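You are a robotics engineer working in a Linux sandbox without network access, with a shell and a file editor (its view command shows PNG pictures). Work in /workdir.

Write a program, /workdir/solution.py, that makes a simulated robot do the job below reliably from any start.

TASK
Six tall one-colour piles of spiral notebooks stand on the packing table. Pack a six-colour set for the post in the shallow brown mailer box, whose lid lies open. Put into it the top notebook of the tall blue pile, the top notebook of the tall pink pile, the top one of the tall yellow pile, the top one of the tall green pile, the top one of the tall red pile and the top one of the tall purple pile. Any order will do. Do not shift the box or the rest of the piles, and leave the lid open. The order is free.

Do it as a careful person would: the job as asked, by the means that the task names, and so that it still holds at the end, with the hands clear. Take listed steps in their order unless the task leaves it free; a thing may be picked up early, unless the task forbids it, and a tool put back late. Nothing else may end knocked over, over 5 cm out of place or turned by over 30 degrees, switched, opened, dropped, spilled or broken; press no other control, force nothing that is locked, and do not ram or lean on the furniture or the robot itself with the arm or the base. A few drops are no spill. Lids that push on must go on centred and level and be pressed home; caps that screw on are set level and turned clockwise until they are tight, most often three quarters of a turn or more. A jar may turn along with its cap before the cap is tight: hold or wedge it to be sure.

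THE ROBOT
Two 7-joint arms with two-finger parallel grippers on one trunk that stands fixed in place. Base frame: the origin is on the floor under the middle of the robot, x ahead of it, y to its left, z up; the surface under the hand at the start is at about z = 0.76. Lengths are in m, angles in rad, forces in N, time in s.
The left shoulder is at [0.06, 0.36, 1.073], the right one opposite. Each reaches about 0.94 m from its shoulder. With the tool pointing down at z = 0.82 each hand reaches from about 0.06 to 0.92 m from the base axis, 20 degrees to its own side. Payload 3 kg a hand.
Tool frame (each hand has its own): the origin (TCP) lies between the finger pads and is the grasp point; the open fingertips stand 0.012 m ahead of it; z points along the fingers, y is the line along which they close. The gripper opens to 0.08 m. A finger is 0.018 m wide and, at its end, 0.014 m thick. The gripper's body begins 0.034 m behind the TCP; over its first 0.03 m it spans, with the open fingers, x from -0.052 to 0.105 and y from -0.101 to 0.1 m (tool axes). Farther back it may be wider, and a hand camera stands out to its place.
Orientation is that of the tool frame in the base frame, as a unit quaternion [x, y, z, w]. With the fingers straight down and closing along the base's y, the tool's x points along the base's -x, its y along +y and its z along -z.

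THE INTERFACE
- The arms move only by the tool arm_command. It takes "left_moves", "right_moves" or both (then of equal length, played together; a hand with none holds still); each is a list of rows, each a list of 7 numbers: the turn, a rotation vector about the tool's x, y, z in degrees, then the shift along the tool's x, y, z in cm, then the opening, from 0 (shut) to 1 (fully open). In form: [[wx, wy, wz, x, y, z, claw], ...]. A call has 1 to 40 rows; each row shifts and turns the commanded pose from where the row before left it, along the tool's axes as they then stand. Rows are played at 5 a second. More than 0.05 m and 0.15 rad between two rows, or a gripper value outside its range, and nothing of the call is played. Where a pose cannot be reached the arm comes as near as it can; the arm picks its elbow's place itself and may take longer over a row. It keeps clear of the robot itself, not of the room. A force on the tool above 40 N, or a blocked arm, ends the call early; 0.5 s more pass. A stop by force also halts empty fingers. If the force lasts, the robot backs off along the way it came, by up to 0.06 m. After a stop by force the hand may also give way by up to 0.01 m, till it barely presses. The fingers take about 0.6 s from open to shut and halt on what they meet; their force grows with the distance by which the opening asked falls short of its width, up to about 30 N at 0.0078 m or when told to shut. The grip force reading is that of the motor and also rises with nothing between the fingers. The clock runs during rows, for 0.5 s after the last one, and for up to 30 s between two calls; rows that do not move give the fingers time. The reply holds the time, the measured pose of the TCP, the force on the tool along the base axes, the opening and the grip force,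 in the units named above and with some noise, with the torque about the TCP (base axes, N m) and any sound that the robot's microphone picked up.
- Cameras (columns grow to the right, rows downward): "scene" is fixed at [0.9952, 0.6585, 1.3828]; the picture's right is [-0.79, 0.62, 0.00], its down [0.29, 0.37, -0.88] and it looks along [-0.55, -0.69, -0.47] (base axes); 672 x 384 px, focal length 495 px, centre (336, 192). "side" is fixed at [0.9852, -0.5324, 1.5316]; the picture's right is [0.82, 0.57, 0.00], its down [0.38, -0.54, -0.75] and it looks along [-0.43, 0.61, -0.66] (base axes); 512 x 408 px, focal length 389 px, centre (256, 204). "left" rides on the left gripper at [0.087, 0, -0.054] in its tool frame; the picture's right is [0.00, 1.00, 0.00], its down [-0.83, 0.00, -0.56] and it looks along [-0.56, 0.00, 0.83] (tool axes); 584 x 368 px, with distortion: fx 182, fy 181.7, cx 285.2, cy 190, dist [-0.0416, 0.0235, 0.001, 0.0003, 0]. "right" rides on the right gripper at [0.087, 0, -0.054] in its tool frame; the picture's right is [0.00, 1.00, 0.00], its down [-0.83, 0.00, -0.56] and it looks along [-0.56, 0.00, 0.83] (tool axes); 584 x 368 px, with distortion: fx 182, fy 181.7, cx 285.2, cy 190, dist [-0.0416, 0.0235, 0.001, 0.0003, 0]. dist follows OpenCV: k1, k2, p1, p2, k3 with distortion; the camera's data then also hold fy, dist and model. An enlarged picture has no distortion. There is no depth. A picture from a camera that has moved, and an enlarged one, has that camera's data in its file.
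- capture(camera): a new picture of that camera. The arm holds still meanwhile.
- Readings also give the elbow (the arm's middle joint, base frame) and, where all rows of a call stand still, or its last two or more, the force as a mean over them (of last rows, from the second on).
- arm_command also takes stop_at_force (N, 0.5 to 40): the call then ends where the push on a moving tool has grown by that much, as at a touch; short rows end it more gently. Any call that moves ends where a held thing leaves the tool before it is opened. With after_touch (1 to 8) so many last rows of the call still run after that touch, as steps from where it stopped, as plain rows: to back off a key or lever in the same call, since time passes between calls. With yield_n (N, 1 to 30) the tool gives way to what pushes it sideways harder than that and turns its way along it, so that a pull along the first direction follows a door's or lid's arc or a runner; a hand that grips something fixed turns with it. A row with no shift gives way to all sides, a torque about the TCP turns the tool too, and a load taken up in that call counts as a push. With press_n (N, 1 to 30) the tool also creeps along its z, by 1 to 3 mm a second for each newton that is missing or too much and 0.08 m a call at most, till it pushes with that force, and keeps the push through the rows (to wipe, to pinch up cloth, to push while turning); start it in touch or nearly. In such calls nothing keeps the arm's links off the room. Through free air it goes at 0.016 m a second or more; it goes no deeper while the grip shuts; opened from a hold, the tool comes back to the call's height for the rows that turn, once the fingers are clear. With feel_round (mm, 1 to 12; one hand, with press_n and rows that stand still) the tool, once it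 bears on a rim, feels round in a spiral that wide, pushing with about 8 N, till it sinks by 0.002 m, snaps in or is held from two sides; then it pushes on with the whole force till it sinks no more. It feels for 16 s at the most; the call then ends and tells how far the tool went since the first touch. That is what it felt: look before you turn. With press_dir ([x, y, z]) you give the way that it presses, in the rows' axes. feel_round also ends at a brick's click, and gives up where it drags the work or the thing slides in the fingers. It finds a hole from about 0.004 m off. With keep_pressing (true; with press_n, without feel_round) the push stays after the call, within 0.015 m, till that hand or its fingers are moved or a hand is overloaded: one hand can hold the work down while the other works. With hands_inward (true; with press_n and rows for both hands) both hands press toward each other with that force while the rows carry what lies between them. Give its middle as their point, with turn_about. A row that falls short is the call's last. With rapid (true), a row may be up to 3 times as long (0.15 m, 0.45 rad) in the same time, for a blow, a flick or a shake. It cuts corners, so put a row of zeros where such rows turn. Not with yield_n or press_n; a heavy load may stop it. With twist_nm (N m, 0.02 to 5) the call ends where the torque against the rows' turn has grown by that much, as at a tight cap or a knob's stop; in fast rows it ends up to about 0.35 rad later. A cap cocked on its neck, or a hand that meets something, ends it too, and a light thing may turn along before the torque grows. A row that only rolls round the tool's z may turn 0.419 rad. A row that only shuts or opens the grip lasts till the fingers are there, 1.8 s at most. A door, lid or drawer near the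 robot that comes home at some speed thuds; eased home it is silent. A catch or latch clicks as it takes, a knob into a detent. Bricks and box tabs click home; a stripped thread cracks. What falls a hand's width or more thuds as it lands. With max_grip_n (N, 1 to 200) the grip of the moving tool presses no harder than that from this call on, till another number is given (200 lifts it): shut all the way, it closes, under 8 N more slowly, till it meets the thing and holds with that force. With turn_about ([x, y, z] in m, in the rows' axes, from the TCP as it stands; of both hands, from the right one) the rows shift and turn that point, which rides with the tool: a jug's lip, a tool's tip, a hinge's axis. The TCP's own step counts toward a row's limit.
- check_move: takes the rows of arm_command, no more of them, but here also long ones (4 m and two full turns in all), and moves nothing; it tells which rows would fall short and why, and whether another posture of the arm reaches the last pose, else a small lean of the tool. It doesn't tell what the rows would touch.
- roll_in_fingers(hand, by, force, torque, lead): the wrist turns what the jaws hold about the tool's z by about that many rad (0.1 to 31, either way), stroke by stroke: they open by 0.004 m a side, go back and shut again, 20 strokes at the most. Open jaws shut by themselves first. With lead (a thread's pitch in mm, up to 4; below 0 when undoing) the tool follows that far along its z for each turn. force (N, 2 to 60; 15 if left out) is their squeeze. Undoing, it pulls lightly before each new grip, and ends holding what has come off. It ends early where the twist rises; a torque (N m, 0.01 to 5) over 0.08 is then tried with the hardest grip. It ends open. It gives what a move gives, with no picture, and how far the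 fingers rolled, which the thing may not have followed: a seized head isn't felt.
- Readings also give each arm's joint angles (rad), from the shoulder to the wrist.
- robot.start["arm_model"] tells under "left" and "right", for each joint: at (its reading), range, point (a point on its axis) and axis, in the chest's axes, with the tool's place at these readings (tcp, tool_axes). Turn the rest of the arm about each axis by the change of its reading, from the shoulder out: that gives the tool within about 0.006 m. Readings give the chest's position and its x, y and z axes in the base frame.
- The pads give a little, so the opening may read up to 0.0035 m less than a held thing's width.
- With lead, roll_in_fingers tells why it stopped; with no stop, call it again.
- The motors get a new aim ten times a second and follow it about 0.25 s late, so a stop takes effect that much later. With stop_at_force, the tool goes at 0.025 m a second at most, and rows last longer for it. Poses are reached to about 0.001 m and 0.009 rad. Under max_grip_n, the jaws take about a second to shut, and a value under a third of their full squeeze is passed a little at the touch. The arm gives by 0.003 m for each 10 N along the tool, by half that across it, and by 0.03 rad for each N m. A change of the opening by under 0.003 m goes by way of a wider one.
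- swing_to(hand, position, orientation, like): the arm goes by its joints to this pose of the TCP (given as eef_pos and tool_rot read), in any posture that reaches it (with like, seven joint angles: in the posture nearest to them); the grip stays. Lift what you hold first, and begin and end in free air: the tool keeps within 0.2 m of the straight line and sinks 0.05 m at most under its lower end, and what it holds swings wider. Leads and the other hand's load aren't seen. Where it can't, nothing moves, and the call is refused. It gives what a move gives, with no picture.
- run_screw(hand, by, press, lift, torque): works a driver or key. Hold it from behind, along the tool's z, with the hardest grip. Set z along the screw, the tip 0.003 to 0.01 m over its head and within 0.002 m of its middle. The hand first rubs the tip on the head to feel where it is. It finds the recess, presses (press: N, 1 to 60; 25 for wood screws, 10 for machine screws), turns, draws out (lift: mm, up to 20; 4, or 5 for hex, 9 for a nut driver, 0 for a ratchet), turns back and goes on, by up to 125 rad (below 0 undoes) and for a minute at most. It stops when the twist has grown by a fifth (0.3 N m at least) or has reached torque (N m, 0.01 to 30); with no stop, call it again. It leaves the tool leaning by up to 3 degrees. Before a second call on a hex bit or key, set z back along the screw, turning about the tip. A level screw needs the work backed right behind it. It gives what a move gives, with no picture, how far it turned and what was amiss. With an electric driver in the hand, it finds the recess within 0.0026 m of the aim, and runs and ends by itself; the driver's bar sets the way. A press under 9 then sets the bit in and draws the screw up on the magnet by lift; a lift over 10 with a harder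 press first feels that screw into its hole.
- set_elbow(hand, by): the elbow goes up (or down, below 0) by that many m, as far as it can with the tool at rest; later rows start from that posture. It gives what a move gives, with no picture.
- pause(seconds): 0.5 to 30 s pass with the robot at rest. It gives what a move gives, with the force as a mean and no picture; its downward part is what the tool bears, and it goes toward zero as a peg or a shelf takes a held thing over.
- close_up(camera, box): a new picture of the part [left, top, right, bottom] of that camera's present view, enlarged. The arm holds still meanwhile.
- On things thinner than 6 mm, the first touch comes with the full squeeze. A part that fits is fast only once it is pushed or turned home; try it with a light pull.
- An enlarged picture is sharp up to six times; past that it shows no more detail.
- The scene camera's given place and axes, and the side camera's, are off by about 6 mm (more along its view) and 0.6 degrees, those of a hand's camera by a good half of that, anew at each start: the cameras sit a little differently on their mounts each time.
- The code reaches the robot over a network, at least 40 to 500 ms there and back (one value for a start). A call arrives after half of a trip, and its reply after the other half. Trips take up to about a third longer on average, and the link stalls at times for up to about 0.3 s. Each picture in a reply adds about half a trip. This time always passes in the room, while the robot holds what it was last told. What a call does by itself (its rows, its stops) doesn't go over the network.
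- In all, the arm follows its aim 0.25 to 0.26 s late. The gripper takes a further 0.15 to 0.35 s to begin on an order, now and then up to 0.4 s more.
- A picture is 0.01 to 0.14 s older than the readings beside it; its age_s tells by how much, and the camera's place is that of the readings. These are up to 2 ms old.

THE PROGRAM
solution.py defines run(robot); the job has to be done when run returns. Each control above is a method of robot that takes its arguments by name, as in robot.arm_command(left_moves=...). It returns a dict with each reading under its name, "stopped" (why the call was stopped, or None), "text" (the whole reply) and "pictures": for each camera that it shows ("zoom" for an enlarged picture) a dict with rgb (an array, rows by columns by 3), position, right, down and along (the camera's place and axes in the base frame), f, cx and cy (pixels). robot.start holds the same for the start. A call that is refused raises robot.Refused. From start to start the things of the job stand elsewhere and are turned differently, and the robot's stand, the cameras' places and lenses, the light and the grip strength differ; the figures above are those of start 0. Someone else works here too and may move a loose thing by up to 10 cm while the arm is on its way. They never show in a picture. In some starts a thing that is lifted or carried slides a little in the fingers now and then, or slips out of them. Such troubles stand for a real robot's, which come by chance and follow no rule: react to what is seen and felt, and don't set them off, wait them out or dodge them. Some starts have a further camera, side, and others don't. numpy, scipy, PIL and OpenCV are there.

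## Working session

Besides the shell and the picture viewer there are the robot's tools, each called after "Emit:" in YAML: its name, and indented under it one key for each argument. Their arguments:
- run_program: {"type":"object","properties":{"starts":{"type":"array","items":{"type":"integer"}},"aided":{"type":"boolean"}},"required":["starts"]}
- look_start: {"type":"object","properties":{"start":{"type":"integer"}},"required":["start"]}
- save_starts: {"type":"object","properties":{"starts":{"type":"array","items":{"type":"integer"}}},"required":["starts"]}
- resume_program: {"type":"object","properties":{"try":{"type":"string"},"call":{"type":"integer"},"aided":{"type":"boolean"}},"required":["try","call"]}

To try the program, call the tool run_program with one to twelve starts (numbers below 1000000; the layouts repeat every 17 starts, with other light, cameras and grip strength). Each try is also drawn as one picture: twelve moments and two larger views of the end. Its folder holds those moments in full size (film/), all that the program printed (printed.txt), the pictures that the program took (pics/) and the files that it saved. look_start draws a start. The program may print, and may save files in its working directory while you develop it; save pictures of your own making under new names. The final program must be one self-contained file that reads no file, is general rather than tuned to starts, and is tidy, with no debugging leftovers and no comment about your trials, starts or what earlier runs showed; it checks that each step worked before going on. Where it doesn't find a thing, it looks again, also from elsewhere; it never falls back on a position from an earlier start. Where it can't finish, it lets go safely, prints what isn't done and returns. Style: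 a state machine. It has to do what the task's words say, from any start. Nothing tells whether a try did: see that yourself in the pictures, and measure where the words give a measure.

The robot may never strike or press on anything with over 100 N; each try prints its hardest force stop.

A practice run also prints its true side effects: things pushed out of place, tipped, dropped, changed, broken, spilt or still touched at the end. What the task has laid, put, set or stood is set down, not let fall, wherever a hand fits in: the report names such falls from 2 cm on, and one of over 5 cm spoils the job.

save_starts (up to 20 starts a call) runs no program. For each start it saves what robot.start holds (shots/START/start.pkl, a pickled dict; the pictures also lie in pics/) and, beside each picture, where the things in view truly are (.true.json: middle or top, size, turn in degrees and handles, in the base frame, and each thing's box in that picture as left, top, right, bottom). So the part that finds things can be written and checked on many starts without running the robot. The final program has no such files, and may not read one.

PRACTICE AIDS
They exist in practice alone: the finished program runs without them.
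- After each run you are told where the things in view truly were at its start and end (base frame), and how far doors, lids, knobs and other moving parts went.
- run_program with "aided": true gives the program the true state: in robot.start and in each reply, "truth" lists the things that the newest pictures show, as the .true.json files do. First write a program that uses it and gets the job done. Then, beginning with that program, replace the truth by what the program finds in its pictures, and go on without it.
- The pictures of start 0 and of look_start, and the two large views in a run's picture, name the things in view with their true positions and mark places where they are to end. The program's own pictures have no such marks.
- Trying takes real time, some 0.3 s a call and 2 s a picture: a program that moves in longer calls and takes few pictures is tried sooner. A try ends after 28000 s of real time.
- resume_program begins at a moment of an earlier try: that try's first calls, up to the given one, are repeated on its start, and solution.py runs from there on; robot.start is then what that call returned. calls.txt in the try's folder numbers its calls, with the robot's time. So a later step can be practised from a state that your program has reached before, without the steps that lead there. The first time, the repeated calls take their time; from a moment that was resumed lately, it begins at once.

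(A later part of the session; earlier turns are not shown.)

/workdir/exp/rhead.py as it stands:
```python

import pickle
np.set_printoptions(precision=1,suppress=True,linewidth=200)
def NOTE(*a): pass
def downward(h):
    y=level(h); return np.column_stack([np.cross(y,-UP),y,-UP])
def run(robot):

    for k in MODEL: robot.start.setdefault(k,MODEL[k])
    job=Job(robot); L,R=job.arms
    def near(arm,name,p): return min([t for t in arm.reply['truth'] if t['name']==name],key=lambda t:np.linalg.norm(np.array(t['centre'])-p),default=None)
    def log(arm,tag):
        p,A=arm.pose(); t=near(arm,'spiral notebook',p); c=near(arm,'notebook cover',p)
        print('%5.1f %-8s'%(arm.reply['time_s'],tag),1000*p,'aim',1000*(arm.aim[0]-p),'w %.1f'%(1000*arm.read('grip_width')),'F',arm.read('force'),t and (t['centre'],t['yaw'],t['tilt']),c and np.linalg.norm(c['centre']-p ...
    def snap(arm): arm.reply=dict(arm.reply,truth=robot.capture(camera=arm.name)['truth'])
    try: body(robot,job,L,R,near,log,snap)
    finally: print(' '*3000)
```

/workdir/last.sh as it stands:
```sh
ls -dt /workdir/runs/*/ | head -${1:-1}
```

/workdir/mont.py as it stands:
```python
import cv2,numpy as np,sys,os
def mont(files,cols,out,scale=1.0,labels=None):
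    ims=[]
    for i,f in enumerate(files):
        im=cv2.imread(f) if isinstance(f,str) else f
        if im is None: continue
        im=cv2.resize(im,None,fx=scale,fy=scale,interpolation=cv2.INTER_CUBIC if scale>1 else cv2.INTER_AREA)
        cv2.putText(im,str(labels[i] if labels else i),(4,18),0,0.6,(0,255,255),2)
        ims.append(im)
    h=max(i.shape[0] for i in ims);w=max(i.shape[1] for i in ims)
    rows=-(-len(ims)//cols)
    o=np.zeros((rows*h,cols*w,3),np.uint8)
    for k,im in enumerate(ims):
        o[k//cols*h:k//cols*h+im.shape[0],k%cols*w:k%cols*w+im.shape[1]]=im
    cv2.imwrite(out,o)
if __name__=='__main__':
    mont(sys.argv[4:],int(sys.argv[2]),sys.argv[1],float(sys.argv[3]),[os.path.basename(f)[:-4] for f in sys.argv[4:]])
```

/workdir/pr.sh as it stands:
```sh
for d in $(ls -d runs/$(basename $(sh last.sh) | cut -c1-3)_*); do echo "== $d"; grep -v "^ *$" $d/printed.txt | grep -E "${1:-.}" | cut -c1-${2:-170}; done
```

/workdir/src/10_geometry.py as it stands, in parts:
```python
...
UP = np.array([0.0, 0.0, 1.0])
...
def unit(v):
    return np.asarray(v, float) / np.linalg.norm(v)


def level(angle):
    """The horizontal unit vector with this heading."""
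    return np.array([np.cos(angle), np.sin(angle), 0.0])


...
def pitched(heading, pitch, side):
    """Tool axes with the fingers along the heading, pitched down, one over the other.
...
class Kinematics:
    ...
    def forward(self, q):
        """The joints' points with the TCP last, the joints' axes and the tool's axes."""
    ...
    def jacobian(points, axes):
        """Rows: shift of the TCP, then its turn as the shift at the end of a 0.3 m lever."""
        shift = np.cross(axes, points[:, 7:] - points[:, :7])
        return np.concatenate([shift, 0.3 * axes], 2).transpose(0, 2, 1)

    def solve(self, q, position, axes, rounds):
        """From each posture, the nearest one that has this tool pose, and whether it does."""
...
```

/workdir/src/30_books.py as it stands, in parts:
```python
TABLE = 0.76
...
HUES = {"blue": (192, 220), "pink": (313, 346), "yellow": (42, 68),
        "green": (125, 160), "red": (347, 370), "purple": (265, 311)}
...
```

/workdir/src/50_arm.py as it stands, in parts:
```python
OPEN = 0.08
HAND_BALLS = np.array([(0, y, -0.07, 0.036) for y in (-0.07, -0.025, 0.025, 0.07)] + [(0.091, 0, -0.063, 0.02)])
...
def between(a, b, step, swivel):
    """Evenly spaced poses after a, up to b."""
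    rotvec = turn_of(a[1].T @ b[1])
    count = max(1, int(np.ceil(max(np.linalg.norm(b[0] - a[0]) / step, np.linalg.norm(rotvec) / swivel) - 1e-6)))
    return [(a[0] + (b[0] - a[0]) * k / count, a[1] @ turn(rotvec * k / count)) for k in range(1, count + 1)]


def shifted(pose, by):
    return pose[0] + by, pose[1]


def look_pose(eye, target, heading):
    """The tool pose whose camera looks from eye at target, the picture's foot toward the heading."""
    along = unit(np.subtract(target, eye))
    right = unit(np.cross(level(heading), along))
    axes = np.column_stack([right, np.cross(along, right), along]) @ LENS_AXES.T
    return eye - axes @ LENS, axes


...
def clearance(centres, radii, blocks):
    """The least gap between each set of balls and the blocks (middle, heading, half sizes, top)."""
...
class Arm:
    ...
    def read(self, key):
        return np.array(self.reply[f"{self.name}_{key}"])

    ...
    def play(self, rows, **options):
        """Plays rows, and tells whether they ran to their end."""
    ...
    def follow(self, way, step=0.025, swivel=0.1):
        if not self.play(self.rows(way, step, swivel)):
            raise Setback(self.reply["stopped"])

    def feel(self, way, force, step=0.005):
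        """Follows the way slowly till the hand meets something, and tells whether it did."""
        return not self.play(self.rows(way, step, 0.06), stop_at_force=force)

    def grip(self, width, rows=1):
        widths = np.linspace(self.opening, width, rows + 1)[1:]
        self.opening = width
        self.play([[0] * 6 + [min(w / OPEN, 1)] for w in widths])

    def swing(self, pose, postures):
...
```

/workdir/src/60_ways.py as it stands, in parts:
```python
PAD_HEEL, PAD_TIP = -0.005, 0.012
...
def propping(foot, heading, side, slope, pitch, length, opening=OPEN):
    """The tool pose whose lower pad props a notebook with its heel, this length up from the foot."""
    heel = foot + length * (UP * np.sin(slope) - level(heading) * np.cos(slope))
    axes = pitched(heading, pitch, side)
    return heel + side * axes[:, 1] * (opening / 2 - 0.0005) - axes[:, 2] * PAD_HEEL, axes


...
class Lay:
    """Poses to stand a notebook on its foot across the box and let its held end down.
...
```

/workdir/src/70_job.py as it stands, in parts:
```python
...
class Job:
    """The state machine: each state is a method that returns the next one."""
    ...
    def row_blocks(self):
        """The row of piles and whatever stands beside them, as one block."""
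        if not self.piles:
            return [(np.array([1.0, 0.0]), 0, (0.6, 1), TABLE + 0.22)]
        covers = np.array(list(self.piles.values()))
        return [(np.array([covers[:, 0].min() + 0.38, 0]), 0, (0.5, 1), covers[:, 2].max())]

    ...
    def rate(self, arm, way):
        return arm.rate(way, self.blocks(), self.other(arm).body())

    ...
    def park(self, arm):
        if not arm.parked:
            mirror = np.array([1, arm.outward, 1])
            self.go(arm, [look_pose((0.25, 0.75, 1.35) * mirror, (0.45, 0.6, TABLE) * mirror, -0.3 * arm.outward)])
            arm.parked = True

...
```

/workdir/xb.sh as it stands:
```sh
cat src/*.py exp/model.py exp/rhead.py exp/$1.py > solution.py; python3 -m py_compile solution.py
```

Emit:
resume_program:
  try: "016_start17"
  call: 153

```text
start 17: the program ran to its end; ended at 324 s after 12 calls; force stops 0; side effects: purple notebook is still touched; picture: runs/017_start17/film.png
truly, at the start (base frame, m): spiral notebook middle [0.75, 0.302, 0.94], turned 90.0 degrees; mailer box middle [0.332, 0.135, 0.792], turned 122.0 degrees; spiral notebook middle [0.719, 0.172, 0.924], turned 90.0 degrees; spiral notebook middle [0.714, 0.062, 0.916], turned 90.0 degrees; spiral notebook middle [0.715, -0.275, 0.906], turned 90.0 degrees; spiral notebook middle [0.72, -0.172, 0.906], turned 90.0 degrees; spiral notebook middle [0.715, -0.058, 0.896], turned 90.0 degrees; mailer box flap middle [0.548, -0.213, 0.876], turned to 0.0 degrees (shut 100.0, open 0.0); near ear of the mailer box flap middle [0.643, -0.161, 0.877], turned to 0.0 degrees (shut 95.0, open 0.0); notebook cover middle [0.72, -0.167, 0.91], turned to -0.0 degrees (shut 0.0, open 185.0); notebook cover middle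 [0.715, -0.27, 0.91], turned to -0.0 degrees (shut 0.0, open 185.0); notebook cover middle [0.744, -0.164, 0.9], turned to -0.0 degrees (shut 0.0, open 185.0); far ear of the mailer box flap middle [0.458, -0.275, 0.877], turned to 0.0 degrees (shut 95.0, open 0.0); spiral notebook middle [0.744, -0.169, 0.896], turned 95.0 degrees; notebook cover middle [0.715, -0.054, 0.9], turned to -0.0 degrees (shut 0.0, open 185.0); notebook cover middle [0.741, -0.158, 0.891], turned to -0.0 degrees (shut 0.0, open 185.0)
truly, at the end (base frame, m): spiral notebook middle [0.323, 0.193, 0.789], turned 122.0 degrees; mailer box middle [0.331, 0.133, 0.792], turned 123.0 degrees; spiral notebook middle [0.719, 0.172, 0.924], turned 90.0 degrees; spiral notebook middle [0.714, 0.062, 0.916], turned 90.0 degrees; spiral notebook middle [0.377, 0.093, 0.769], turned 123.0 degrees; spiral notebook middle [0.383, 0.097, 0.78], turned 122.0 degrees; spiral notebook middle [0.371, 0.106, 0.789], turned 125.0 degrees; notebook cover middle [0.321, 0.198, 0.793], turned to -0.0 degrees (shut 0.0, open 185.0); notebook cover middle [0.368, 0.11, 0.792], turned to -0.0 degrees (shut 0.0, open 185.0); notebook cover middle [0.38, 0.101, 0.784], turned to -0.0 degrees (shut 0.0, open 185.0); notebook cover middle [0.375, 0.097, 0.773], turned to -0.0 degrees (shut 0.0, open 185.0); mailer box lid middle [0.469, -0.082, 0.849], turned to 170.0 degrees (shut 0.0, open 170.0); notebook cover middle [0.719, 0.176, 0.928], turned to -0.0 degrees (shut 0.0, open 185.0); stiff spiral notebook middle [0.741, 0.17, 0.808], turned 91.0 degrees; stiff spiral notebook middle [0.743, 0.186, 0.8], turned -90.0 degrees; stiff spiral notebook middle [0.742, 0.17, 0.774], turned 90.0 degrees
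truly, parts that move: mailer box flap turns from 100 (shut) to 0 (open) degrees: 0 at the start, -4.8 to 0 on the way, -4.8 at the end; near ear of the mailer box flap turns from 95 (shut) to 0 (open) degrees: 0 at the start, -7.3 to 0 on the way, -7.3 at the end; notebook cover turns from 0 (shut) to 185 (open) degrees: -0 at the start, -0 to -0 on the way, -0 at the end; notebook cover turns from 0 (shut) to 185 (open) degrees: -0 at the start, -0 to -0 on the way, -0 at the end; notebook cover turns from 0 (shut) to 185 (open) degrees: -0 at the start, -0 to -0 on the way, -0 at the end; far ear of the mailer box flap turns from 95 (shut) to 0 (open) degrees: 0 at the start, -0.6 to 0 on the way, -0.6 at the end; notebook cover turns from 0 (shut) to 185 (open) degrees: -0 at the start, -0 to -0 on the way, -0 at the end; notebook cover turns from 0 (shut) to 185 (open) degrees: -0 at the start, -0 to -0 on the way, -0 at the end
```

```bash
cd /workdir && sh pr.sh . 700
```

```text
== runs/017_start17
1 -1 [-2.86 -1.73 -2.86  0.1  -2.86 -0.58 -3.65] [2.86 1.73 2.86 3.04 2.86 3.12 2.08]
90 [[-1.13  1.11  2.47  2.68 -1.03  1.87  0.68]
 [-1.09  1.15  2.45  2.67 -1.05  1.91  0.7 ]] [3.68 3.69]
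80 [[-1.13  1.11  2.47  2.68 -1.03  1.87  0.68]
 [-1.09  1.15  2.45  2.67 -1.05  1.91  0.7 ]] [3.68 3.69]
70 [[-1.13  1.11  2.47  2.68 -1.03  1.87  0.68]
 [-1.09  1.15  2.45  2.67 -1.05  1.91  0.7 ]] [3.68 3.69]
60 [[-1.13  1.11  2.47  2.68 -1.03  1.87  0.68]
 [-1.09  1.15  2.45  2.67 -1.05  1.91  0.7 ]] [3.68 3.69]
{'stopped': None, 'text': 'every row is in reach', 'every row is in reach': '', 'pictures': {}}
start err [0. 0. 0.] [0. 0. 0.] q [-1.15  1.1   2.49  2.69 -1.02  1.85  0.68]  ['taken']
over err [-0.98  1.25  0.07] [0.11 0.06 0.14] q [-1.45  0.89  2.31  2.97 -1.24  1.37  0.73]  []
down err [-0.58  1.05  0.17] [0.03 0.14 0.03] q [-1.66  0.41  2.41  2.99 -1.31  0.87  0.87]  []
touch err [0. 0. 0.] [0. 0. 0.] q [-1.74  0.27  2.43  2.97 -1.38  0.74  0.93]  ["stopped in row 17 (left hand): the force on the tool changed by as much as was asked; the commanded pose now lies on the row's line, as far along as the tool got"]
push err [-0.27  0.47 -0.06] [ 0.15  0.07 -0.  ] q [-1.74  0.2   2.4   2.95 -1.43  0.68  0.96]  []
open err [-0.27  0.47 -0.06] [ 0.15  0.07 -0.  ] q [-1.74  0.2   2.4   2.95 -1.43  0.68  0.96]  []
lower err [ 0.04 -0.54  0.38] [-0.02  0.11  0.01] q [-1.74  0.17  2.33  2.94 -1.4   0.56  0.89]  []
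lower err [-0.1  -0.21 -0.01] [-0.22 -0.08 -0.25] q [-1.75  0.11  2.26  2.94 -1.36  0.41  0.81]  []
lower err [-0.59 -0.36 -0.08] [ 0.08  0.13 -0.05] q [-1.74  0.03  2.21  2.94 -1.23  0.26  0.67]  []
lower err [-0.24  0.22  0.99] [-0.09 -0.18 -0.16] q [-1.75 -0.04  2.2   2.96 -0.95  0.12  0.39]  []
lower err [0.06 0.53 0.63] [0.07 0.35 0.02] q [-2.05 -0.07  2.64  3.   -0.15  0.06 -0.25]  []
```

```bash
cd /workdir && cat dev.py && cat > t8.py <<'E'
import glob,pickle
def NOTE(*a): pass
exec(''.join(open(f).read() for f in sorted(glob.glob('src/*.py'))))
np.set_printoptions(precision=2,suppress=True,linewidth=200)
class Rb: start=pickle.load(open('shots/0/start.pkl','rb'))
job=Job(Rb); arm=job.arms[0]
box=np.array([0.3313,0.1343,np.radians(122.7)]); lay=Lay(arm,box,(1,-1),0,1,np.radians(90))
q=np.array([[-1.15,1.1,2.49,2.69,-1.02,1.85,0.68]])
way=[lay.hover,lay.over,lay.down,lay.touch]+lay.lower+[lay.out]
for a,b in zip(way,way[1:]):
    for p in between(a,b,0.01,0.05): q,ok=arm.kin.solve(q,*p,10)
    P,A,T=arm.kin.forward(q); J=arm.kin.jacobian(P,A)
    print(q[0],ok,np.linalg.svd(J,compute_uv=False)[0,-2:]*100,1000*(b[0]),P[0,4]-arm.kin.shoulder)
for q in ([-1.75,0.11,2.26,2.94,-1.36,0.41,0.81],[-1.75,-0.04,2.2,2.96,-0.95,0.12,0.39],[-2.05,-0.07,2.64,3.,-0.15,0.06,-0.25]):
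    P,A,T=arm.kin.forward(q); print(np.linalg.svd(arm.kin.jacobian(P,A),compute_uv=False)[0,-2:]*100)
E
python3 t8.py
```

```text
import pickle,glob,sys,time,re
for f in sorted(glob.glob('/workdir/src/[1-6]*.py')): exec(compile(open(f).read(),f,'exec'))
from mont import mont
np.set_printoptions(precision=1,suppress=True,linewidth=200)
def raw(d): return pickle.load(open(d+'/rec.pkl','rb'))
def bgr(v): return v.rgb[...,::-1].copy()
def calviews(rec,h): return [View(r[2],np.zeros(6)) for r in rec if r[0]=='calibrate' and r[1]==h],([r[2] for r in rec if r[0]=='middle' and r[1]==h]+[None])[0]
[-1.25  1.09  2.14  2.95 -1.35  1.6   0.79] [ True] [15.87 11.56] [301.58 184.15 957.33] [ 0.16 -0.16  0.09]
[-1.14  0.94  1.84  2.97 -1.58  1.44  0.95] [ True] [14.36 10.15] [301.58 184.15 881.33] [ 0.17 -0.16  0.02]
[-1.12  0.9   1.72  2.96 -1.68  1.39  0.96] [ True] [14.04  9.91] [314.42 192.38 857.85] [ 0.18 -0.15 -0.  ]
[-1.11  0.89  1.67  2.95 -1.72  1.37  0.96] [ True] [13.98  9.88] [319.47 195.63 850.56] [ 0.19 -0.15 -0.01]
[-1.15  0.93  1.62  2.94 -1.73  1.3   0.9 ] [ True] [13.76 10.4 ] [317.46 194.34 840.82] [ 0.2  -0.14 -0.02]
[-1.18  0.97  1.56  2.93 -1.73  1.24  0.84] [ True] [13.63 10.94] [315.4  193.01 830.71] [ 0.21 -0.12 -0.03]
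[-1.2   1.01  1.49  2.91 -1.72  1.18  0.77] [ True] [13.64 11.47] [313.29 191.66 820.28] [ 0.22 -0.11 -0.04]
[-1.22  1.05  1.43  2.89 -1.71  1.12  0.7 ] [ True] [13.8  11.95] [311.14 190.28 809.61] [ 0.23 -0.1  -0.05]
[-1.23  1.09  1.35  2.87 -1.68  1.08  0.63] [ True] [14.16 12.31] [308.94 188.87 798.77] [ 0.24 -0.09 -0.06]
[-1.19  1.09  1.36  2.88 -1.69  1.08  0.68] [ True] [13.94 12.15] [293.95 179.25 798.77] [ 0.23 -0.1  -0.06]
[10.04  6.81]
[8.33 3.67]
[12.31  1.97]
```

```bash
cd /workdir && cat > exp/r4.py <<'E'
def body(robot,job,L,R,near,log,snap):
    arm=L; np.set_printoptions(precision=2); job.park(R); out=[]
    for pose in [(np.array([0.35,0.15,1.1]),pitched(0.57,1.0,1)),(np.array([0.6,0.1,1.12]),pitched(0,0.84,-1)),(np.array([0.5,-0.1,1.1]),pitched(-1.5,1.2,1)),(np.array([0.5,0.2,1.1]),pitched(1.5,1.0,-1))]:
        qs,c=job.rate(arm,[pose]); E=arm.kin.forward(qs)[0][:,3]; w=pose[0]-0.21*pose[1][:,2]-arm.kin.shoulder; lat=(E-arm.kin.shoulder)@unit(np.cross(UP,w))
        for target in (-0.22,0.22):
            arm.swing(pose,qs[np.argsort(abs(lat-target)+0.02*c)]); print('pose',pose[0]); 
            def lg(t): print(' %-6s'%t,arm.read('joint angles'),arm.read('elbow')-arm.kin.shoulder,'lat %.3f'%((arm.read('elbow')-arm.kin.shoulder)@unit(np.cross(UP,w))))
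            lg('swing'); arm.follow([pose]*10); lg('still')
            for k in range(2):
                arm.follow([shifted(pose,0.002*UP),pose]*10); lg('tiny')
            for k in range(2):
                arm.follow([shifted(pose,0.1*UP),pose]*2,0.02); lg('big')
E
sh xb.sh r4
```

```text
(no output)
```

Emit:
resume_program:
  try: "016_start16"
  call: 1

```text
start 16: the program ran to its end; ended at 206 s after 49 calls; force stops 0; side effects: none; picture: runs/018_start16/film.png
truly, at the start (base frame, m): spiral notebook middle [0.95, 0.302, 0.94], turned 90.0 degrees; mailer box middle [0.584, -0.212, 0.792], turned 11.0 degrees; spiral notebook middle [0.919, 0.172, 0.924], turned 90.0 degrees; spiral notebook middle [0.914, 0.062, 0.916], turned 90.0 degrees; spiral notebook middle [0.915, -0.275, 0.906], turned 90.0 degrees; spiral notebook middle [0.92, -0.172, 0.906], turned 90.0 degrees; spiral notebook middle [0.915, -0.058, 0.896], turned 90.0 degrees; wrapped exercise book pack middle [0.573, 0.825, 0.786], turned -110.0 degrees; exercise book middle [0.57, 0.78, 0.764], turned 90.0 degrees; mailer box lid middle [0.334, -0.261, 0.849], turned to 170.0 degrees (shut 0.0, open 170.0)
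truly, at the end (base frame, m): spiral notebook middle [0.95, 0.302, 0.94], turned 90.0 degrees; mailer box middle [0.584, -0.212, 0.792], turned 11.0 degrees; spiral notebook middle [0.919, 0.172, 0.924], turned 90.0 degrees; spiral notebook middle [0.914, 0.062, 0.916], turned 90.0 degrees; spiral notebook middle [0.915, -0.275, 0.906], turned 90.0 degrees; spiral notebook middle [0.92, -0.172, 0.906], turned 90.0 degrees; spiral notebook middle [0.915, -0.058, 0.896], turned 90.0 degrees
truly, parts that move: mailer box lid turns from 0 (shut) to 170 (open) degrees: 170 at the start, 170 to 170 on the way, 170 at the end; far ear of the mailer box flap turns from 95 (shut) to 0 (open) degrees: 0 at the start, 0 to 0 on the way, 0 at the end; notebook cover turns from 0 (shut) to 185 (open) degrees: -0 at the start, -0 to -0 on the way, -0 at the end; notebook cover turns from 0 (shut) to 185 (open) degrees: -0 at the start, -0 to -0 on the way, -0 at the end; notebook cover turns from 0 (shut) to 185 (open) degrees: -0 at the start, -0 to -0 on the way, -0 at the end; notebook cover turns from 0 (shut) to 185 (open) degrees: -0 at the start, -0 to -0 on the way, -0 at the end; notebook cover turns from 0 (shut) to 185 (open) degrees: -0 at the start, -0 to -0 on the way, -0 at the end; mailer box flap turns from 100 (shut) to 0 (open) degrees: 0 at the start, 0 to 0 on the way, 0 at the end
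```

```bash
cd /workdir && sh pr.sh . 700
```

```text
== runs/018_start16
pose [0.35 0.15 1.1 ]
 swing  [-0.01 -0.99  0.81  2.73  0.14  0.96 -0.47] [-0.23 -0.06  0.22] lat -0.222
 still  [-0.01 -0.98  0.8   2.73  0.14  0.96 -0.47] [-0.23 -0.06  0.22] lat -0.225
 tiny   [-0.01 -0.98  0.8   2.73  0.14  0.96 -0.47] [-0.23 -0.06  0.22] lat -0.224
 tiny   [-0.01 -0.98  0.8   2.73  0.14  0.96 -0.46] [-0.23 -0.06  0.22] lat -0.221
 big    [-0.   -0.98  0.8   2.73  0.13  0.96 -0.46] [-0.23 -0.06  0.22] lat -0.221
 big    [-0.01 -0.98  0.8   2.73  0.14  0.96 -0.47] [-0.23 -0.06  0.22] lat -0.220
pose [0.35 0.15 1.1 ]
 swing  [-1.29  0.96  2.41  2.62 -1.09  1.66  0.53] [0.11 0.2  0.23] lat 0.210
 still  [-1.29  0.96  2.41  2.62 -1.09  1.66  0.53] [0.11 0.2  0.23] lat 0.210
 tiny   [-1.29  0.96  2.41  2.62 -1.09  1.67  0.53] [0.11 0.2  0.23] lat 0.211
 tiny   [-1.29  0.96  2.41  2.62 -1.09  1.67  0.53] [0.12 0.2  0.23] lat 0.211
 big    [-1.29  0.96  2.41  2.62 -1.09  1.66  0.53] [0.11 0.2  0.23] lat 0.208
 big    [-1.29  0.97  2.41  2.62 -1.09  1.67  0.53] [0.12 0.2  0.23] lat 0.212
pose [0.6  0.1  1.12]
 swing  [-0.99 -0.69  1.42  2.27  0.78  0.4   1.56] [-0.04 -0.2   0.25] lat -0.190
 still  [-0.99 -0.69  1.42  2.27  0.78  0.4   1.56] [-0.04 -0.2   0.25] lat -0.190
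 tiny   [-0.99 -0.69  1.42  2.27  0.77  0.4   1.56] [-0.04 -0.2   0.25] lat -0.192
 tiny   [-0.99 -0.69  1.42  2.27  0.77  0.4   1.56] [-0.04 -0.2   0.25] lat -0.191
 big    [-0.99 -0.69  1.42  2.27  0.79  0.4   1.55] [-0.04 -0.21  0.25] lat -0.194
 big    [-0.99 -0.68  1.42  2.27  0.77  0.4   1.56] [-0.04 -0.2   0.25] lat -0.190
pose [0.6  0.1  1.12]
 swing  [-0.87  1.37  1.95  2.21 -1.9   1.59 -3.37] [0.25 0.18 0.09] lat 0.292
 still  [-0.87  1.37  1.95  2.21 -1.9   1.59 -3.37] [0.25 0.18 0.09] lat 0.292
 tiny   [-0.87  1.36  1.94  2.21 -1.9   1.58 -3.37] [0.25 0.18 0.1 ] lat 0.291
 tiny   [-0.87  1.36  1.95  2.21 -1.9   1.59 -3.37] [0.25 0.18 0.1 ] lat 0.292
 big    [-0.87  1.37  1.95  2.22 -1.9   1.59 -3.37] [0.25 0.18 0.09] lat 0.291
 big    [-0.87  1.38  1.95  2.22 -1.91  1.6  -3.37] [0.25 0.18 0.09] lat 0.291
pose [ 0.5 -0.1  1.1]
 swing  [-1.13 -0.67  1.6   1.87  1.06  1.21 -2.9 ] [-0.01 -0.22  0.25] lat -0.167
 still  [-1.13 -0.67  1.6   1.87  1.06  1.21 -2.9 ] [-0.01 -0.22  0.25] lat -0.167
 tiny   [-1.13 -0.66  1.61  1.87  1.06  1.2  -2.9 ] [-0.01 -0.21  0.25] lat -0.166
 tiny   [-1.13 -0.66  1.61  1.87  1.05  1.2  -2.9 ] [-0.01 -0.21  0.25] lat -0.165
 big    [-1.13 -0.67  1.6   1.87  1.06  1.21 -2.9 ] [-0.01 -0.21  0.25] lat -0.168
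 big    [-1.13 -0.67  1.6   1.87  1.06  1.21 -2.9 ] [-0.01 -0.22  0.24] lat -0.169
pose [ 0.5 -0.1  1.1]
 swing  [-0.52  0.99  1.66  1.88 -0.93  1.11 -1.73] [0.27 0.06 0.18] lat 0.220
 still  [-0.52  0.99  1.66  1.88 -0.93  1.11 -1.73] [0.27 0.06 0.18] lat 0.220
 tiny   [-0.52  0.98  1.66  1.88 -0.92  1.11 -1.73] [0.26 0.06 0.18] lat 0.218
 tiny   [-0.52  0.98  1.66  1.88 -0.92  1.11 -1.74] [0.27 0.06 0.18] lat 0.218
 big    [-0.52  0.98  1.66  1.89 -0.93  1.1  -1.73] [0.27 0.05 0.18] lat 0.217
 big    [-0.53  0.98  1.66  1.89 -0.92  1.1  -1.74] [0.27 0.06 0.18] lat 0.219
pose [0.5 0.2 1.1]
 swing  [-0.96 -0.67  1.3   2.16  0.08  1.3  -3.01] [-0.04 -0.19  0.26] lat -0.183
 still  [-0.96 -0.67  1.3   2.16  0.08  1.3  -3.01] [-0.04 -0.19  0.26] lat -0.184
 tiny   [-0.96 -0.66  1.3   2.16  0.07  1.3  -3.  ] [-0.04 -0.19  0.26] lat -0.181
 tiny   [-0.96 -0.67  1.3   2.16  0.08  1.3  -3.01] [-0.04 -0.19  0.26] lat -0.179
 big    [-0.96 -0.67  1.3   2.17  0.08  1.29 -3.01] [-0.04 -0.19  0.26] lat -0.183
 big    [-0.96 -0.67  1.3   2.17  0.08  1.29 -3.  ] [-0.04 -0.19  0.26] lat -0.184
pose [0.5 0.2 1.1]
 swing  [-0.94  0.86  1.88  2.06 -1.07  1.98 -2.06] [0.19 0.14 0.22] lat 0.219
 still  [-0.94  0.86  1.88  2.06 -1.07  1.98 -2.06] [0.2  0.13 0.23] lat 0.215
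 tiny   [-0.94  0.86  1.88  2.06 -1.07  1.98 -2.07] [0.2  0.13 0.23] lat 0.215
 tiny   [-0.94  0.86  1.88  2.05 -1.07  1.98 -2.07] [0.19 0.14 0.23] lat 0.219
 big    [-0.94  0.85  1.88  2.05 -1.07  1.98 -2.07] [0.19 0.13 0.23] lat 0.214
 big    [-0.94  0.86  1.88  2.06 -1.07  1.98 -2.06] [0.19 0.13 0.23] lat 0.216
```

```bash
cd /workdir && cat > scene.py <<'E'
import glob,pickle,json,sys,time
def NOTE(*a): pass
for f in sorted(glob.glob('/workdir/src/*.py')): exec(compile(open(f).read(),f,'exec'))
np.set_printoptions(precision=2,suppress=True,linewidth=200)
P0=np.array([(0.715,-0.275,0.91),(0.72,-0.172,0.91),(0.715,-0.058,0.9),(0.714,0.062,0.92),(0.719,0.172,0.928),(0.75,0.302,0.944)])
def things(n):
    T={}
    for f in glob.glob(f'/workdir/shots/{n}/**/*.true.json',recursive=True):
        j=json.load(open(f)); j=j if isinstance(j,list) else j.get('things',j)
        for t in j: T[t['name'],tuple(t['centre'])]=t
    return list(T.values())
def scene(n):
    class Rb: start=pickle.load(open(f'/workdir/shots/{n}/start.pkl','rb'))
    job=Job(Rb); T=things(n)
    b=[t for t in T if t['name']=='mailer box'][0]; job.box=np.array([*b['centre'][:2],np.radians(b['yaw'])])
    p=max([t for t in T if t['name']=='spiral notebook'],key=lambda t:t['centre'][2]); off=np.array([*(p['centre']-P0[5])[:2],0])+[0,0.0047,0]
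    job.piles={c:np.array([*(x+off),0]) for c,x in zip(HUES,P0)}
    for arm in job.arms:
        m=np.array([1,arm.outward,1]); pose=look_pose((0.25,0.75,1.35)*m,(0.45,0.6,TABLE)*m,-0.3*arm.outward)
        arm.reply=dict(arm.reply); arm.reply[arm.name+'_joint angles']=job.rate(arm,[pose])[0][0]
    return job
E
cat > t9.py <<'E'
from scene import *
for n in range(17):
    job=scene(n); print(n,'box',job.box*[1,1,57.3],'pile',job.piles['blue'][:2])
    for arm in job.arms:
        s='   '+arm.name[0]
        for place in itertools.product((1,-1),repeat=2):
            best=[]
            for side in (1,-1):
                for st in (90,75,60):
                    lay=Lay(arm,job.box,place,0,side,np.radians(st)); q,c=job.rate(arm,lay.way)
                    if len(c):
                        q=q[:30]; play=np.full(len(q),9.)
                        for pose in [p for a,b in zip(lay.way,lay.way[1:]) for p in between(a,b,0.04,0.2)]:
                            q,_=arm.kin.solve(q,*pose,6); play=np.minimum(play,np.minimum(q-arm.kin.low,arm.kin.high-q).min(1))
                        hand=np.array([p+HAND_BALLS[:,:3]@a.T for p,a in lay.way]); room=clearance(hand,HAND_BALLS[:,3],job.row_blocks()).min()
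                        k=np.argmin(c[:30]+60*np.maximum(0,0.2-play))
                        best.append((c[k]+60*max(0,0.2-play[k])+(90-st)*0.2,play[k],st,room))
                        if c[0]<5: break
            s+=' | %2d%2d '%place+('%4.1f p%.2f s%d r%.2f'%min(best) if best else ' '*20)
        print(s)
E
python3 t9.py
```

```text
0 box [  0.33   0.14 122.01] pile [ 0.71 -0.27]
   l |  1 1  7.3 p0.15 s90 r0.18 |  1-1 13.2 p0.06 s90 r0.19 | -1 1  3.3 p0.26 s90 r0.11 | -1-1  3.4 p0.40 s90 r0.13
   r |  1 1  2.8 p1.00 s90 r0.18 |  1-1  3.2 p0.58 s90 r0.19 | -1 1  2.8 p0.80 s90 r0.11 | -1-1  3.2 p0.62 s90 r0.13
1 box [ 0.54  0.19 57.  ] pile [ 0.86 -0.32]
   l |  1 1  2.6 p0.76 s90 r0.05 |  1-1  3.1 p0.55 s90 r0.07 | -1 1  2.7 p0.75 s90 r0.12 | -1-1  3.1 p0.48 s90 r0.13
   r |  1 1                      |  1-1  4.5 p0.51 s90 r0.07 | -1 1  2.8 p0.95 s90 r0.12 | -1-1  2.9 p0.92 s90 r0.13
2 box [  0.47  -0.2  -67.  ] pile [ 0.71 -0.27]
   l |  1 1  3.4 p0.66 s90 r-0.00 |  1-1  3.7 p0.65 s90 r-0.02 | -1 1  2.9 p0.99 s90 r0.04 | -1-1  2.7 p1.02 s90 r0.02
   r |  1 1  3.1 p0.29 s90 r-0.00 |  1-1  2.9 p0.59 s90 r-0.02 | -1 1  3.1 p0.27 s90 r0.04 | -1-1  2.9 p0.57 s90 r0.02
3 box [ 0.51 -0.04 40.  ] pile [ 0.81 -0.17]
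   l |  1 1  2.6 p0.95 s90 r0.03 |  1-1  3.1 p0.57 s90 r0.05 | -1 1  2.6 p0.99 s90 r0.12 | -1-1  3.1 p0.62 s90 r0.14
   r |  1 1  2.5 p1.00 s90 r0.05 |  1-1  2.7 p0.92 s90 r0.06 | -1 1  2.9 p0.62 s90 r0.13 | -1-1  2.9 p0.69 s90 r0.14
4 box [  0.5    0.08 -75.01] pile [ 0.77 -0.22]
   l |  1 1  2.7 p0.53 s90 r0.01 |  1-1  2.5 p0.89 s90 r-0.00 | -1 1  3.2 p0.49 s90 r0.04 | -1-1  2.8 p0.59 s90 r0.03
   r |  1 1  2.8 p0.75 s90 r0.01 |  1-1  2.5 p1.01 s90 r-0.00 | -1 1  2.8 p0.80 s90 r0.04 | -1-1  2.7 p0.82 s90 r0.03
5 box [  0.54  -0.01 -46.  ] pile [ 0.77 -0.27]
   l |  1 1  2.8 p0.90 s90 r-0.02 |  1-1  2.8 p1.01 s90 r-0.04 | -1 1  2.8 p0.84 s90 r0.06 | -1-1  2.7 p0.80 s90 r0.04
   r |  1 1  3.1 p0.60 s90 r-0.02 |  1-1  2.8 p0.98 s90 r-0.04 | -1 1  3.1 p0.65 s90 r0.06 | -1-1  2.6 p0.98 s90 r0.04
6 box [  0.48   0.08 -71.01] pile [ 0.71 -0.27]
   l |  1 1  2.8 p0.50 s90 r-0.01 |  1-1  2.6 p0.83 s90 r-0.03 | -1 1  3.2 p0.44 s90 r0.03 | -1-1  3.0 p0.51 s90 r0.01
   r |  1 1  3.0 p0.67 s90 r-0.01 |  1-1  2.5 p0.95 s90 r-0.03 | -1 1  2.8 p0.72 s90 r0.03 | -1-1  2.6 p0.90 s90 r0.01
7 box [ 0.47 -0.32 35.  ] pile [ 0.77 -0.32]
   l |  1 1                      |  1-1  4.7 p0.49 s90 r0.03 | -1 1                      | -1-1  6.4 p0.62 s75 r0.13
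   r |  1 1  2.9 p0.65 s90 r0.03 |  1-1  3.1 p0.30 s90 r0.04 | -1 1  3.2 p0.35 s90 r0.13 | -1-1  4.3 p0.19 s90 r0.12
8 box [ 0.5   0.09 45.  ] pile [ 0.71 -0.27]
   l |  1 1  2.9 p0.76 s90 r-0.04 |  1-1  3.2 p0.46 s90 r-0.03 | -1 1  2.7 p0.76 s90 r0.03 | -1-1  3.2 p0.50 s90 r0.05
   r |  1 1  3.2 p0.95 s90 r-0.04 |  1-1  2.9 p0.90 s90 r-0.03 | -1 1  2.7 p0.87 s90 r0.04 | -1-1  2.9 p0.93 s90 r0.05
9 box [  0.42   0.21 -60.  ] pile [ 0.71 -0.27]
   l |  1 1  3.3 p0.40 s90 r0.04 |  1-1  3.1 p0.51 s90 r0.03 | -1 1 11.4 p0.08 s90 r0.10 | -1-1  3.5 p0.27 s90 r0.09
   r |  1 1  2.9 p0.81 s90 r0.04 |  1-1  2.8 p0.80 s90 r0.03 | -1 1  3.1 p0.78 s90 r0.10 | -1-1                     
10 box [  0.33  -0.06 -91.01] pile [ 0.71 -0.22]
   l |  1 1  3.1 p0.53 s90 r0.15 |  1-1  2.8 p0.84 s90 r0.13 | -1 1  3.3 p0.44 s90 r0.15 | -1-1  3.1 p0.53 s90 r0.13
   r |  1 1  8.2 p0.13 s90 r0.15 |  1-1  3.3 p0.30 s90 r0.13 | -1 1  3.3 p0.32 s90 r0.15 | -1-1  3.1 p0.49 s90 r0.13
11 box [  0.38  -0.1  110.01] pile [ 0.71 -0.27]
   l |  1 1  2.9 p0.68 s90 r0.11 |  1-1  3.0 p0.71 s90 r0.13 | -1 1  2.7 p1.07 s90 r0.07 | -1-1  2.9 p0.88 s90 r0.09
   r |  1 1  3.0 p0.47 s90 r0.11 |  1-1  3.4 p0.21 s90 r0.13 | -1 1  3.1 p0.42 s90 r0.07 | -1-1  7.1 p0.14 s90 r0.09
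12 box [  0.49  -0.02 -33.  ] pile [ 0.81 -0.17]
   l |  1 1  2.8 p0.96 s90 r0.05 |  1-1  2.6 p0.99 s90 r0.06 | -1 1  2.9 p0.81 s90 r0.15 | -1-1  2.9 p0.71 s90 r0.16
   r |  1 1  3.2 p0.38 s90 r0.05 |  1-1  2.6 p0.92 s90 r0.04 | -1 1  3.2 p0.48 s90 r0.15 | -1-1  2.7 p0.83 s90 r0.13
13 box [ 0.52  0.04 31.  ] pile [ 0.86 -0.32]
   l |  1 1  2.6 p0.98 s90 r0.06 |  1-1  3.2 p0.36 s90 r0.07 | -1 1  2.7 p0.86 s90 r0.16 | -1-1  3.2 p0.46 s90 r0.17
   r |  1 1  2.7 p1.00 s90 r0.09 |  1-1  2.9 p0.94 s90 r0.07 | -1 1  2.8 p0.79 s90 r0.19 | -1-1  2.8 p0.89 s90 r0.17
14 box [  0.33  -0.31 -91.01] pile [ 0.71 -0.32]
   l |  1 1                      |  1-1                      | -1 1  6.5 p0.44 s90 r0.15 | -1-1  3.1 p0.83 s90 r0.13
   r |  1 1                      |  1-1  9.9 p0.22 s60 r0.12 | -1 1                      | -1-1  7.3 p0.14 s90 r0.13
15 box [ 0.4  -0.32 55.  ] pile [ 0.77 -0.27]
   l |  1 1                      |  1-1  3.3 p0.72 s90 r0.11 | -1 1                      | -1-1  4.9 p0.47 s90 r0.18
   r |  1 1  3.3 p0.38 s90 r0.10 |  1-1  3.3 p0.20 s90 r0.11 | -1 1  4.9 p0.18 s90 r0.16 | -1-1                     
16 box [ 0.58 -0.21 11.  ] pile [ 0.91 -0.27]
   l |  1 1                      |  1-1  6.5 p0.59 s75 r0.04 | -1 1                      | -1-1  3.3 p0.74 s90 r0.16
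   r |  1 1  2.5 p0.90 s90 r0.10 |  1-1  2.7 p0.98 s90 r0.04 | -1 1  3.0 p0.59 s90 r0.21 | -1-1  2.8 p0.70 s90 r0.16
```

```bash
cd /workdir && cat > exp/r5.py <<'E'
def body(robot,job,L,R,near,log,snap):
    arm=R; snap(arm); t=near(arm,'spiral notebook',arm.aim[0]); yaw=np.radians(t['yaw']); u=level(yaw)
    coil=np.array([*t['centre'][:2],TABLE])-0.035*u
    def at(across,z): return coil+u*across+UP*(z+PAD_TIP),downward(yaw)
    arm.follow([at(0.049,0.06),at(0.049,0.02)],0.01); snap(arm)
    arm.feel([at(0.049,0.006)],3,0.001); log(arm,'touch')
    p=shifted(arm.aim,-0.0065*UP)
    arm.follow([p,shifted(p,-0.02*u)],0.0015); log(arm,'rolled')
    rows=np.array(arm.rows([shifted(p,-0.038*u)],0.0012,1)); rows[:,6]=np.interp(np.arange(len(rows)),(0,len(rows)-4),(1,0.058/OPEN)); arm.opening=0.058; arm.play(rows); log(arm,'under')
    c=coil+u*(0.049-0.038-0.029-0.005)+0.006*UP; print('coil',1000*c)
    side=int(np.sign(downward(yaw)[:,0]@level(yaw+np.pi*1.5)))
    for a in (24,36,48,60,70):
        arm.follow([propping(c,yaw+np.pi,side,np.radians(a),np.pi/2,0.067,0.058)],0.004); log(arm,'up %d'%a)
    arm.grip(0.016,6); log(arm,'half'); arm.grip(0); log(arm,'shut')
    arm.follow([shifted(arm.aim,0.05*UP)],0.01); log(arm,'lift'); arm.follow([shifted(arm.aim,0.13*UP)],0.01); log(arm,'lift');  snap(arm)
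E
sh xb.sh r5
```

```text
(no output)
```

Emit:
resume_program:
  try: "013_start14"
  call: 55
  aided: true

```text
start 14: the program crashed; ended at 133 s after 7 calls; force stops 0; side effects: purple notebook is still touched; picture: runs/019_start14/film.png
truly, at the start (base frame, m): spiral notebook middle [0.75, 0.252, 0.94], turned 90.0 degrees; mailer box middle [0.33, -0.308, 0.792], turned -91.0 degrees; spiral notebook middle [0.719, 0.122, 0.924], turned 90.0 degrees; spiral notebook middle [0.714, 0.012, 0.916], turned 90.0 degrees; spiral notebook middle [0.715, -0.325, 0.906], turned 90.0 degrees; spiral notebook middle [0.72, -0.222, 0.906], turned 90.0 degrees; spiral notebook middle [0.715, -0.108, 0.896], turned 90.0 degrees; far ear of the mailer box flap middle [0.447, 0.105, 0.877], turned to 0.0 degrees (shut 95.0, open 0.0); notebook cover middle [0.719, 0.127, 0.928], turned to -0.0 degrees (shut 0.0, open 185.0); notebook cover middle [0.714, 0.017, 0.919], turned to -0.0 degrees (shut 0.0, open 185.0); mailer box flap middle [0.338, 0.102, 0.876], turned to 0.0 degrees (shut 100.0, open 0.0); notebook cover middle [0.744, 0.124, 0.917], turned to -0.0 degrees (shut 0.0, open 185.0); spiral notebook middle [0.743, 0.119, 0.913], turned 86.0 degrees; notebook cover middle [0.735, 0.017, 0.909], turned to -0.0 degrees (shut 0.0, open 185.0); notebook cover middle [0.743, 0.131, 0.909], turned to -0.0 degrees (shut 0.0, open 185.0); notebook cover middle [0.732, 0.023, 0.9], turned to -0.0 degrees (shut 0.0, open 185.0)
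truly, at the end (base frame, m): spiral notebook middle [0.541, -0.27, 0.782], turned 76.0 degrees; mailer box middle [0.316, -0.312, 0.792], turned -94.0 degrees; spiral notebook middle [0.719, 0.122, 0.924], turned 90.0 degrees; spiral notebook middle [0.714, 0.012, 0.916], turned 90.0 degrees; spiral notebook middle [0.715, -0.325, 0.906], turned 90.0 degrees; spiral notebook middle [0.72, -0.222, 0.906], turned 90.0 degrees; spiral notebook middle [0.715, -0.108, 0.896], turned 90.0 degrees; notebook cover middle [0.543, -0.261, 0.763], turned to 26.9 degrees (shut 0.0, open 185.0); stiff spiral notebook middle [0.748, -0.299, 0.783], turned -84.0 degrees; stiff spiral notebook middle [0.748, -0.301, 0.8], turned -83.0 degrees; stiff spiral notebook middle [0.748, -0.296, 0.765], turned -85.0 degrees; stiff spiral notebook middle [0.747, -0.303, 0.817], turned -83.0 degrees; stiff spiral notebook middle [0.745, -0.306, 0.835], turned -84.0 degrees; stiff spiral notebook middle [0.75, -0.317, 0.791], turned 94.0 degrees; stiff spiral notebook middle [0.749, -0.318, 0.808], turned 98.0 degrees; stiff spiral notebook middle [0.752, -0.313, 0.774], turned 95.0 degrees
truly, parts that move: far ear of the mailer box flap turns from 95 (shut) to 0 (open) degrees: 0 at the start, 0 to 0 on the way, 0 at the end; notebook cover turns from 0 (shut) to 185 (open) degrees: -0 at the start, -0 to -0 on the way, -0 at the end; notebook cover turns from 0 (shut) to 185 (open) degrees: -0 at the start, -0 to -0 on the way, -0 at the end; mailer box flap turns from 100 (shut) to 0 (open) degrees: 0 at the start, 0 to 0 on the way, 0 at the end; notebook cover turns from 0 (shut) to 185 (open) degrees: -0 at the start, -0 to -0 on the way, -0 at the end; notebook cover turns from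 0 (shut) to 185 (open) degrees: -0 at the start, -0 to -0 on the way, -0 at the end; notebook cover turns from 0 (shut) to 185 (open) degrees: -0 at the start, -0 to -0 on the way, -0 at the end; notebook cover turns from 0 (shut) to 185 (open) degrees: -0 at the start, -0 to -0 on the way, -0 at the end
                                                                                                                                                                                                                                                                                                                                                                                                                                                                                                                                                                                                                                                                                                                                                                                                                                                                                                                                                                                                                                                                                                                                                                                                                                                                                                                                                                                                                                                                                                                                                                                                                                                                                                                                                     
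Traceback (most recent call last):
  File "solution.py", line 894, in run
    try: body(robot,job,L,R,near,log,snap)
         ~~~~^^^^^^^^^^^^^^^^^^^^^^^^^^^^^
  File "solution.py", line 908, in body
    arm.follow([propping(c,yaw+np.pi,side,np.radians(a),np.pi/2,0.067,0.058)],0.004); log(arm,'up %d'%a)
    ~~~~~~~~~~^^^^^^^^^^^^^^^^^^^^^^^^^^^^^^^^^^^^^^^^^^^^^^^^^^^^^^^^^^^^^^^^^^^^^^
  File "solution.py", line 491, in follow
    raise Setback(self.reply["stopped"])
<run_path>.Setback: stopped in row 3 (right hand): the held thing left the tool; the commanded pose is now the measured one
```

```bash
cd /workdir && sh pr.sh . 170
```

```text
== runs/019_start14
123.5 touch    [ 547.5 -237.5  784.8] aim [0. 0. 0.] w 80.0 F [0.7 0.3 1. ] ([0.545, -0.251, 0.765], 76.0, 179) ([0.537, -0.284, 0.766], -0.0) stopped in row 9 (right han
127.9 rolled   [ 542.9 -256.1  777.8] aim [-0.2 -0.8  0.5] w 80.1 F [-0.4  0.3 -0.2] ([0.545, -0.256, 0.776], 76.0, 164) ([0.537, -0.289, 0.766], 17.5) 
131.6 under    [ 538.6 -272.4  778.9] aim [-0.3 -2.  -0.6] w 59.8 F [0.5 2.2 2.8] ([0.541, -0.266, 0.782], 76.0, 153) ([0.534, -0.296, 0.766], 28.7) 
coil [ 531.  -307.3  766. ]
Traceback (most recent call last):
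  File "solution.py", line 894, in run
    try: body(robot,job,L,R,near,log,snap)
         ~~~~^^^^^^^^^^^^^^^^^^^^^^^^^^^^^
  File "solution.py", line 908, in body
    arm.follow([propping(c,yaw+np.pi,side,np.radians(a),np.pi/2,0.067,0.058)],0.004); log(arm,'up %d'%a)
    ~~~~~~~~~~^^^^^^^^^^^^^^^^^^^^^^^^^^^^^^^^^^^^^^^^^^^^^^^^^^^^^^^^^^^^^^^^^^^^^^
  File "solution.py", line 491, in follow
    raise Setback(self.reply["stopped"])
<run_path>.Setback: stopped in row 3 (right hand): the held thing left the tool; the commanded pose is now the measured one
```

```bash
cd /workdir && python3 - <<'E'
s=open('exp/r5.py').read()
a=s.index("    arm.follow([p,shifted"); b=s.index("    side=int")
s=s[:a]+"""    arm.follow([p],0.0015)
    rows=np.array(arm.rows([shifted(p,-0.03*u)],0.0015,1)); rows[:,6]=np.interp(np.arange(len(rows)),(6,17),(1,0.063/OPEN)); arm.opening=0.063; arm.play(rows); log(arm,'under')
    c=coil+u*(0.049-0.03+0.0315-0.057)+0.006*UP; print('coil',1000*c)
"""+s[b:]
s=s.replace("(24,36,48,60,70)","(30,42,54,64)").replace("0.067,0.058","0.063,0.063")
open('exp/r5.py','w').write(s)
E
sed -i 's/    try: body(robot,job,L,R,near,log,snap)/    try: body(robot,job,L,R,near,log,snap)\n    except Exception as e: import traceback; print(traceback.format_exc()[-500:])/' exp/rhead.py; sh xb.sh r5
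```

```text
(no output)
```

Emit:
resume_program:
  try: "013_start14"
  call: 55
  aided: true

```text
start 14: the program ran to its end; ended at 145 s after 15 calls; force stops 0; side effects: none; picture: runs/020_start14/film.png
truly, at the start (base frame, m): spiral notebook middle [0.75, 0.252, 0.94], turned 90.0 degrees; mailer box middle [0.33, -0.308, 0.792], turned -91.0 degrees; spiral notebook middle [0.719, 0.122, 0.924], turned 90.0 degrees; spiral notebook middle [0.714, 0.012, 0.916], turned 90.0 degrees; spiral notebook middle [0.715, -0.325, 0.906], turned 90.0 degrees; spiral notebook middle [0.72, -0.222, 0.906], turned 90.0 degrees; spiral notebook middle [0.715, -0.108, 0.896], turned 90.0 degrees; far ear of the mailer box flap middle [0.447, 0.105, 0.877], turned to 0.0 degrees (shut 95.0, open 0.0); notebook cover middle [0.719, 0.127, 0.928], turned to -0.0 degrees (shut 0.0, open 185.0); notebook cover middle [0.714, 0.017, 0.919], turned to -0.0 degrees (shut 0.0, open 185.0); mailer box flap middle [0.338, 0.102, 0.876], turned to 0.0 degrees (shut 100.0, open 0.0); notebook cover middle [0.744, 0.124, 0.917], turned to -0.0 degrees (shut 0.0, open 185.0); spiral notebook middle [0.743, 0.119, 0.913], turned 86.0 degrees; notebook cover middle [0.735, 0.017, 0.909], turned to -0.0 degrees (shut 0.0, open 185.0); notebook cover middle [0.743, 0.131, 0.909], turned to -0.0 degrees (shut 0.0, open 185.0); notebook cover middle [0.732, 0.023, 0.9], turned to -0.0 degrees (shut 0.0, open 185.0)
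truly, at the end (base frame, m): spiral notebook middle [0.539, -0.275, 0.765], turned 76.0 degrees; mailer box middle [0.316, -0.312, 0.792], turned -94.0 degrees; spiral notebook middle [0.719, 0.122, 0.924], turned 90.0 degrees; spiral notebook middle [0.714, 0.012, 0.916], turned 90.0 degrees; spiral notebook middle [0.715, -0.325, 0.906], turned 90.0 degrees; spiral notebook middle [0.72, -0.222, 0.906], turned 90.0 degrees; spiral notebook middle [0.715, -0.108, 0.896], turned 90.0 degrees; notebook cover middle [0.715, -0.32, 0.91], turned to -0.0 degrees (shut 0.0, open 185.0); notebook cover middle [0.72, -0.217, 0.91], turned to -0.0 degrees (shut 0.0, open 185.0); notebook cover middle [0.741, -0.327, 0.9], turned to -0.0 degrees (shut 0.0, open 185.0); spiral notebook middle [0.74, -0.313, 0.887], turned -78.0 degrees; notebook cover middle [0.741, -0.317, 0.891], turned to -0.0 degrees (shut 0.0, open 185.0); spiral notebook middle [0.742, -0.331, 0.895], turned 100.0 degrees; stiff spiral notebook middle [0.741, -0.31, 0.87], turned -79.0 degrees; stiff spiral notebook middle [0.743, -0.328, 0.878], turned 100.0 degrees; notebook cover middle [0.744, -0.214, 0.9], turned to -0.0 degrees (shut 0.0, open 185.0)
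truly, parts that move: far ear of the mailer box flap turns from 95 (shut) to 0 (open) degrees: 0 at the start, 0 to 0 on the way, 0 at the end; notebook cover turns from 0 (shut) to 185 (open) degrees: -0 at the start, -0 to -0 on the way, -0 at the end; notebook cover turns from 0 (shut) to 185 (open) degrees: -0 at the start, -0 to -0 on the way, -0 at the end; mailer box flap turns from 100 (shut) to 0 (open) degrees: 0 at the start, 0 to 0 on the way, 0 at the end; notebook cover turns from 0 (shut) to 185 (open) degrees: -0 at the start, -0 to -0 on the way, -0 at the end; notebook cover turns from 0 (shut) to 185 (open) degrees: -0 at the start, -0 to -0 on the way, -0 at the end; notebook cover turns from 0 (shut) to 185 (open) degrees: -0 at the start, -0 to -0 on the way, -0 at the end; notebook cover turns from 0 (shut) to 185 (open) degrees: -0 at the start, -0 to -0 on the way, -0 at the end
```

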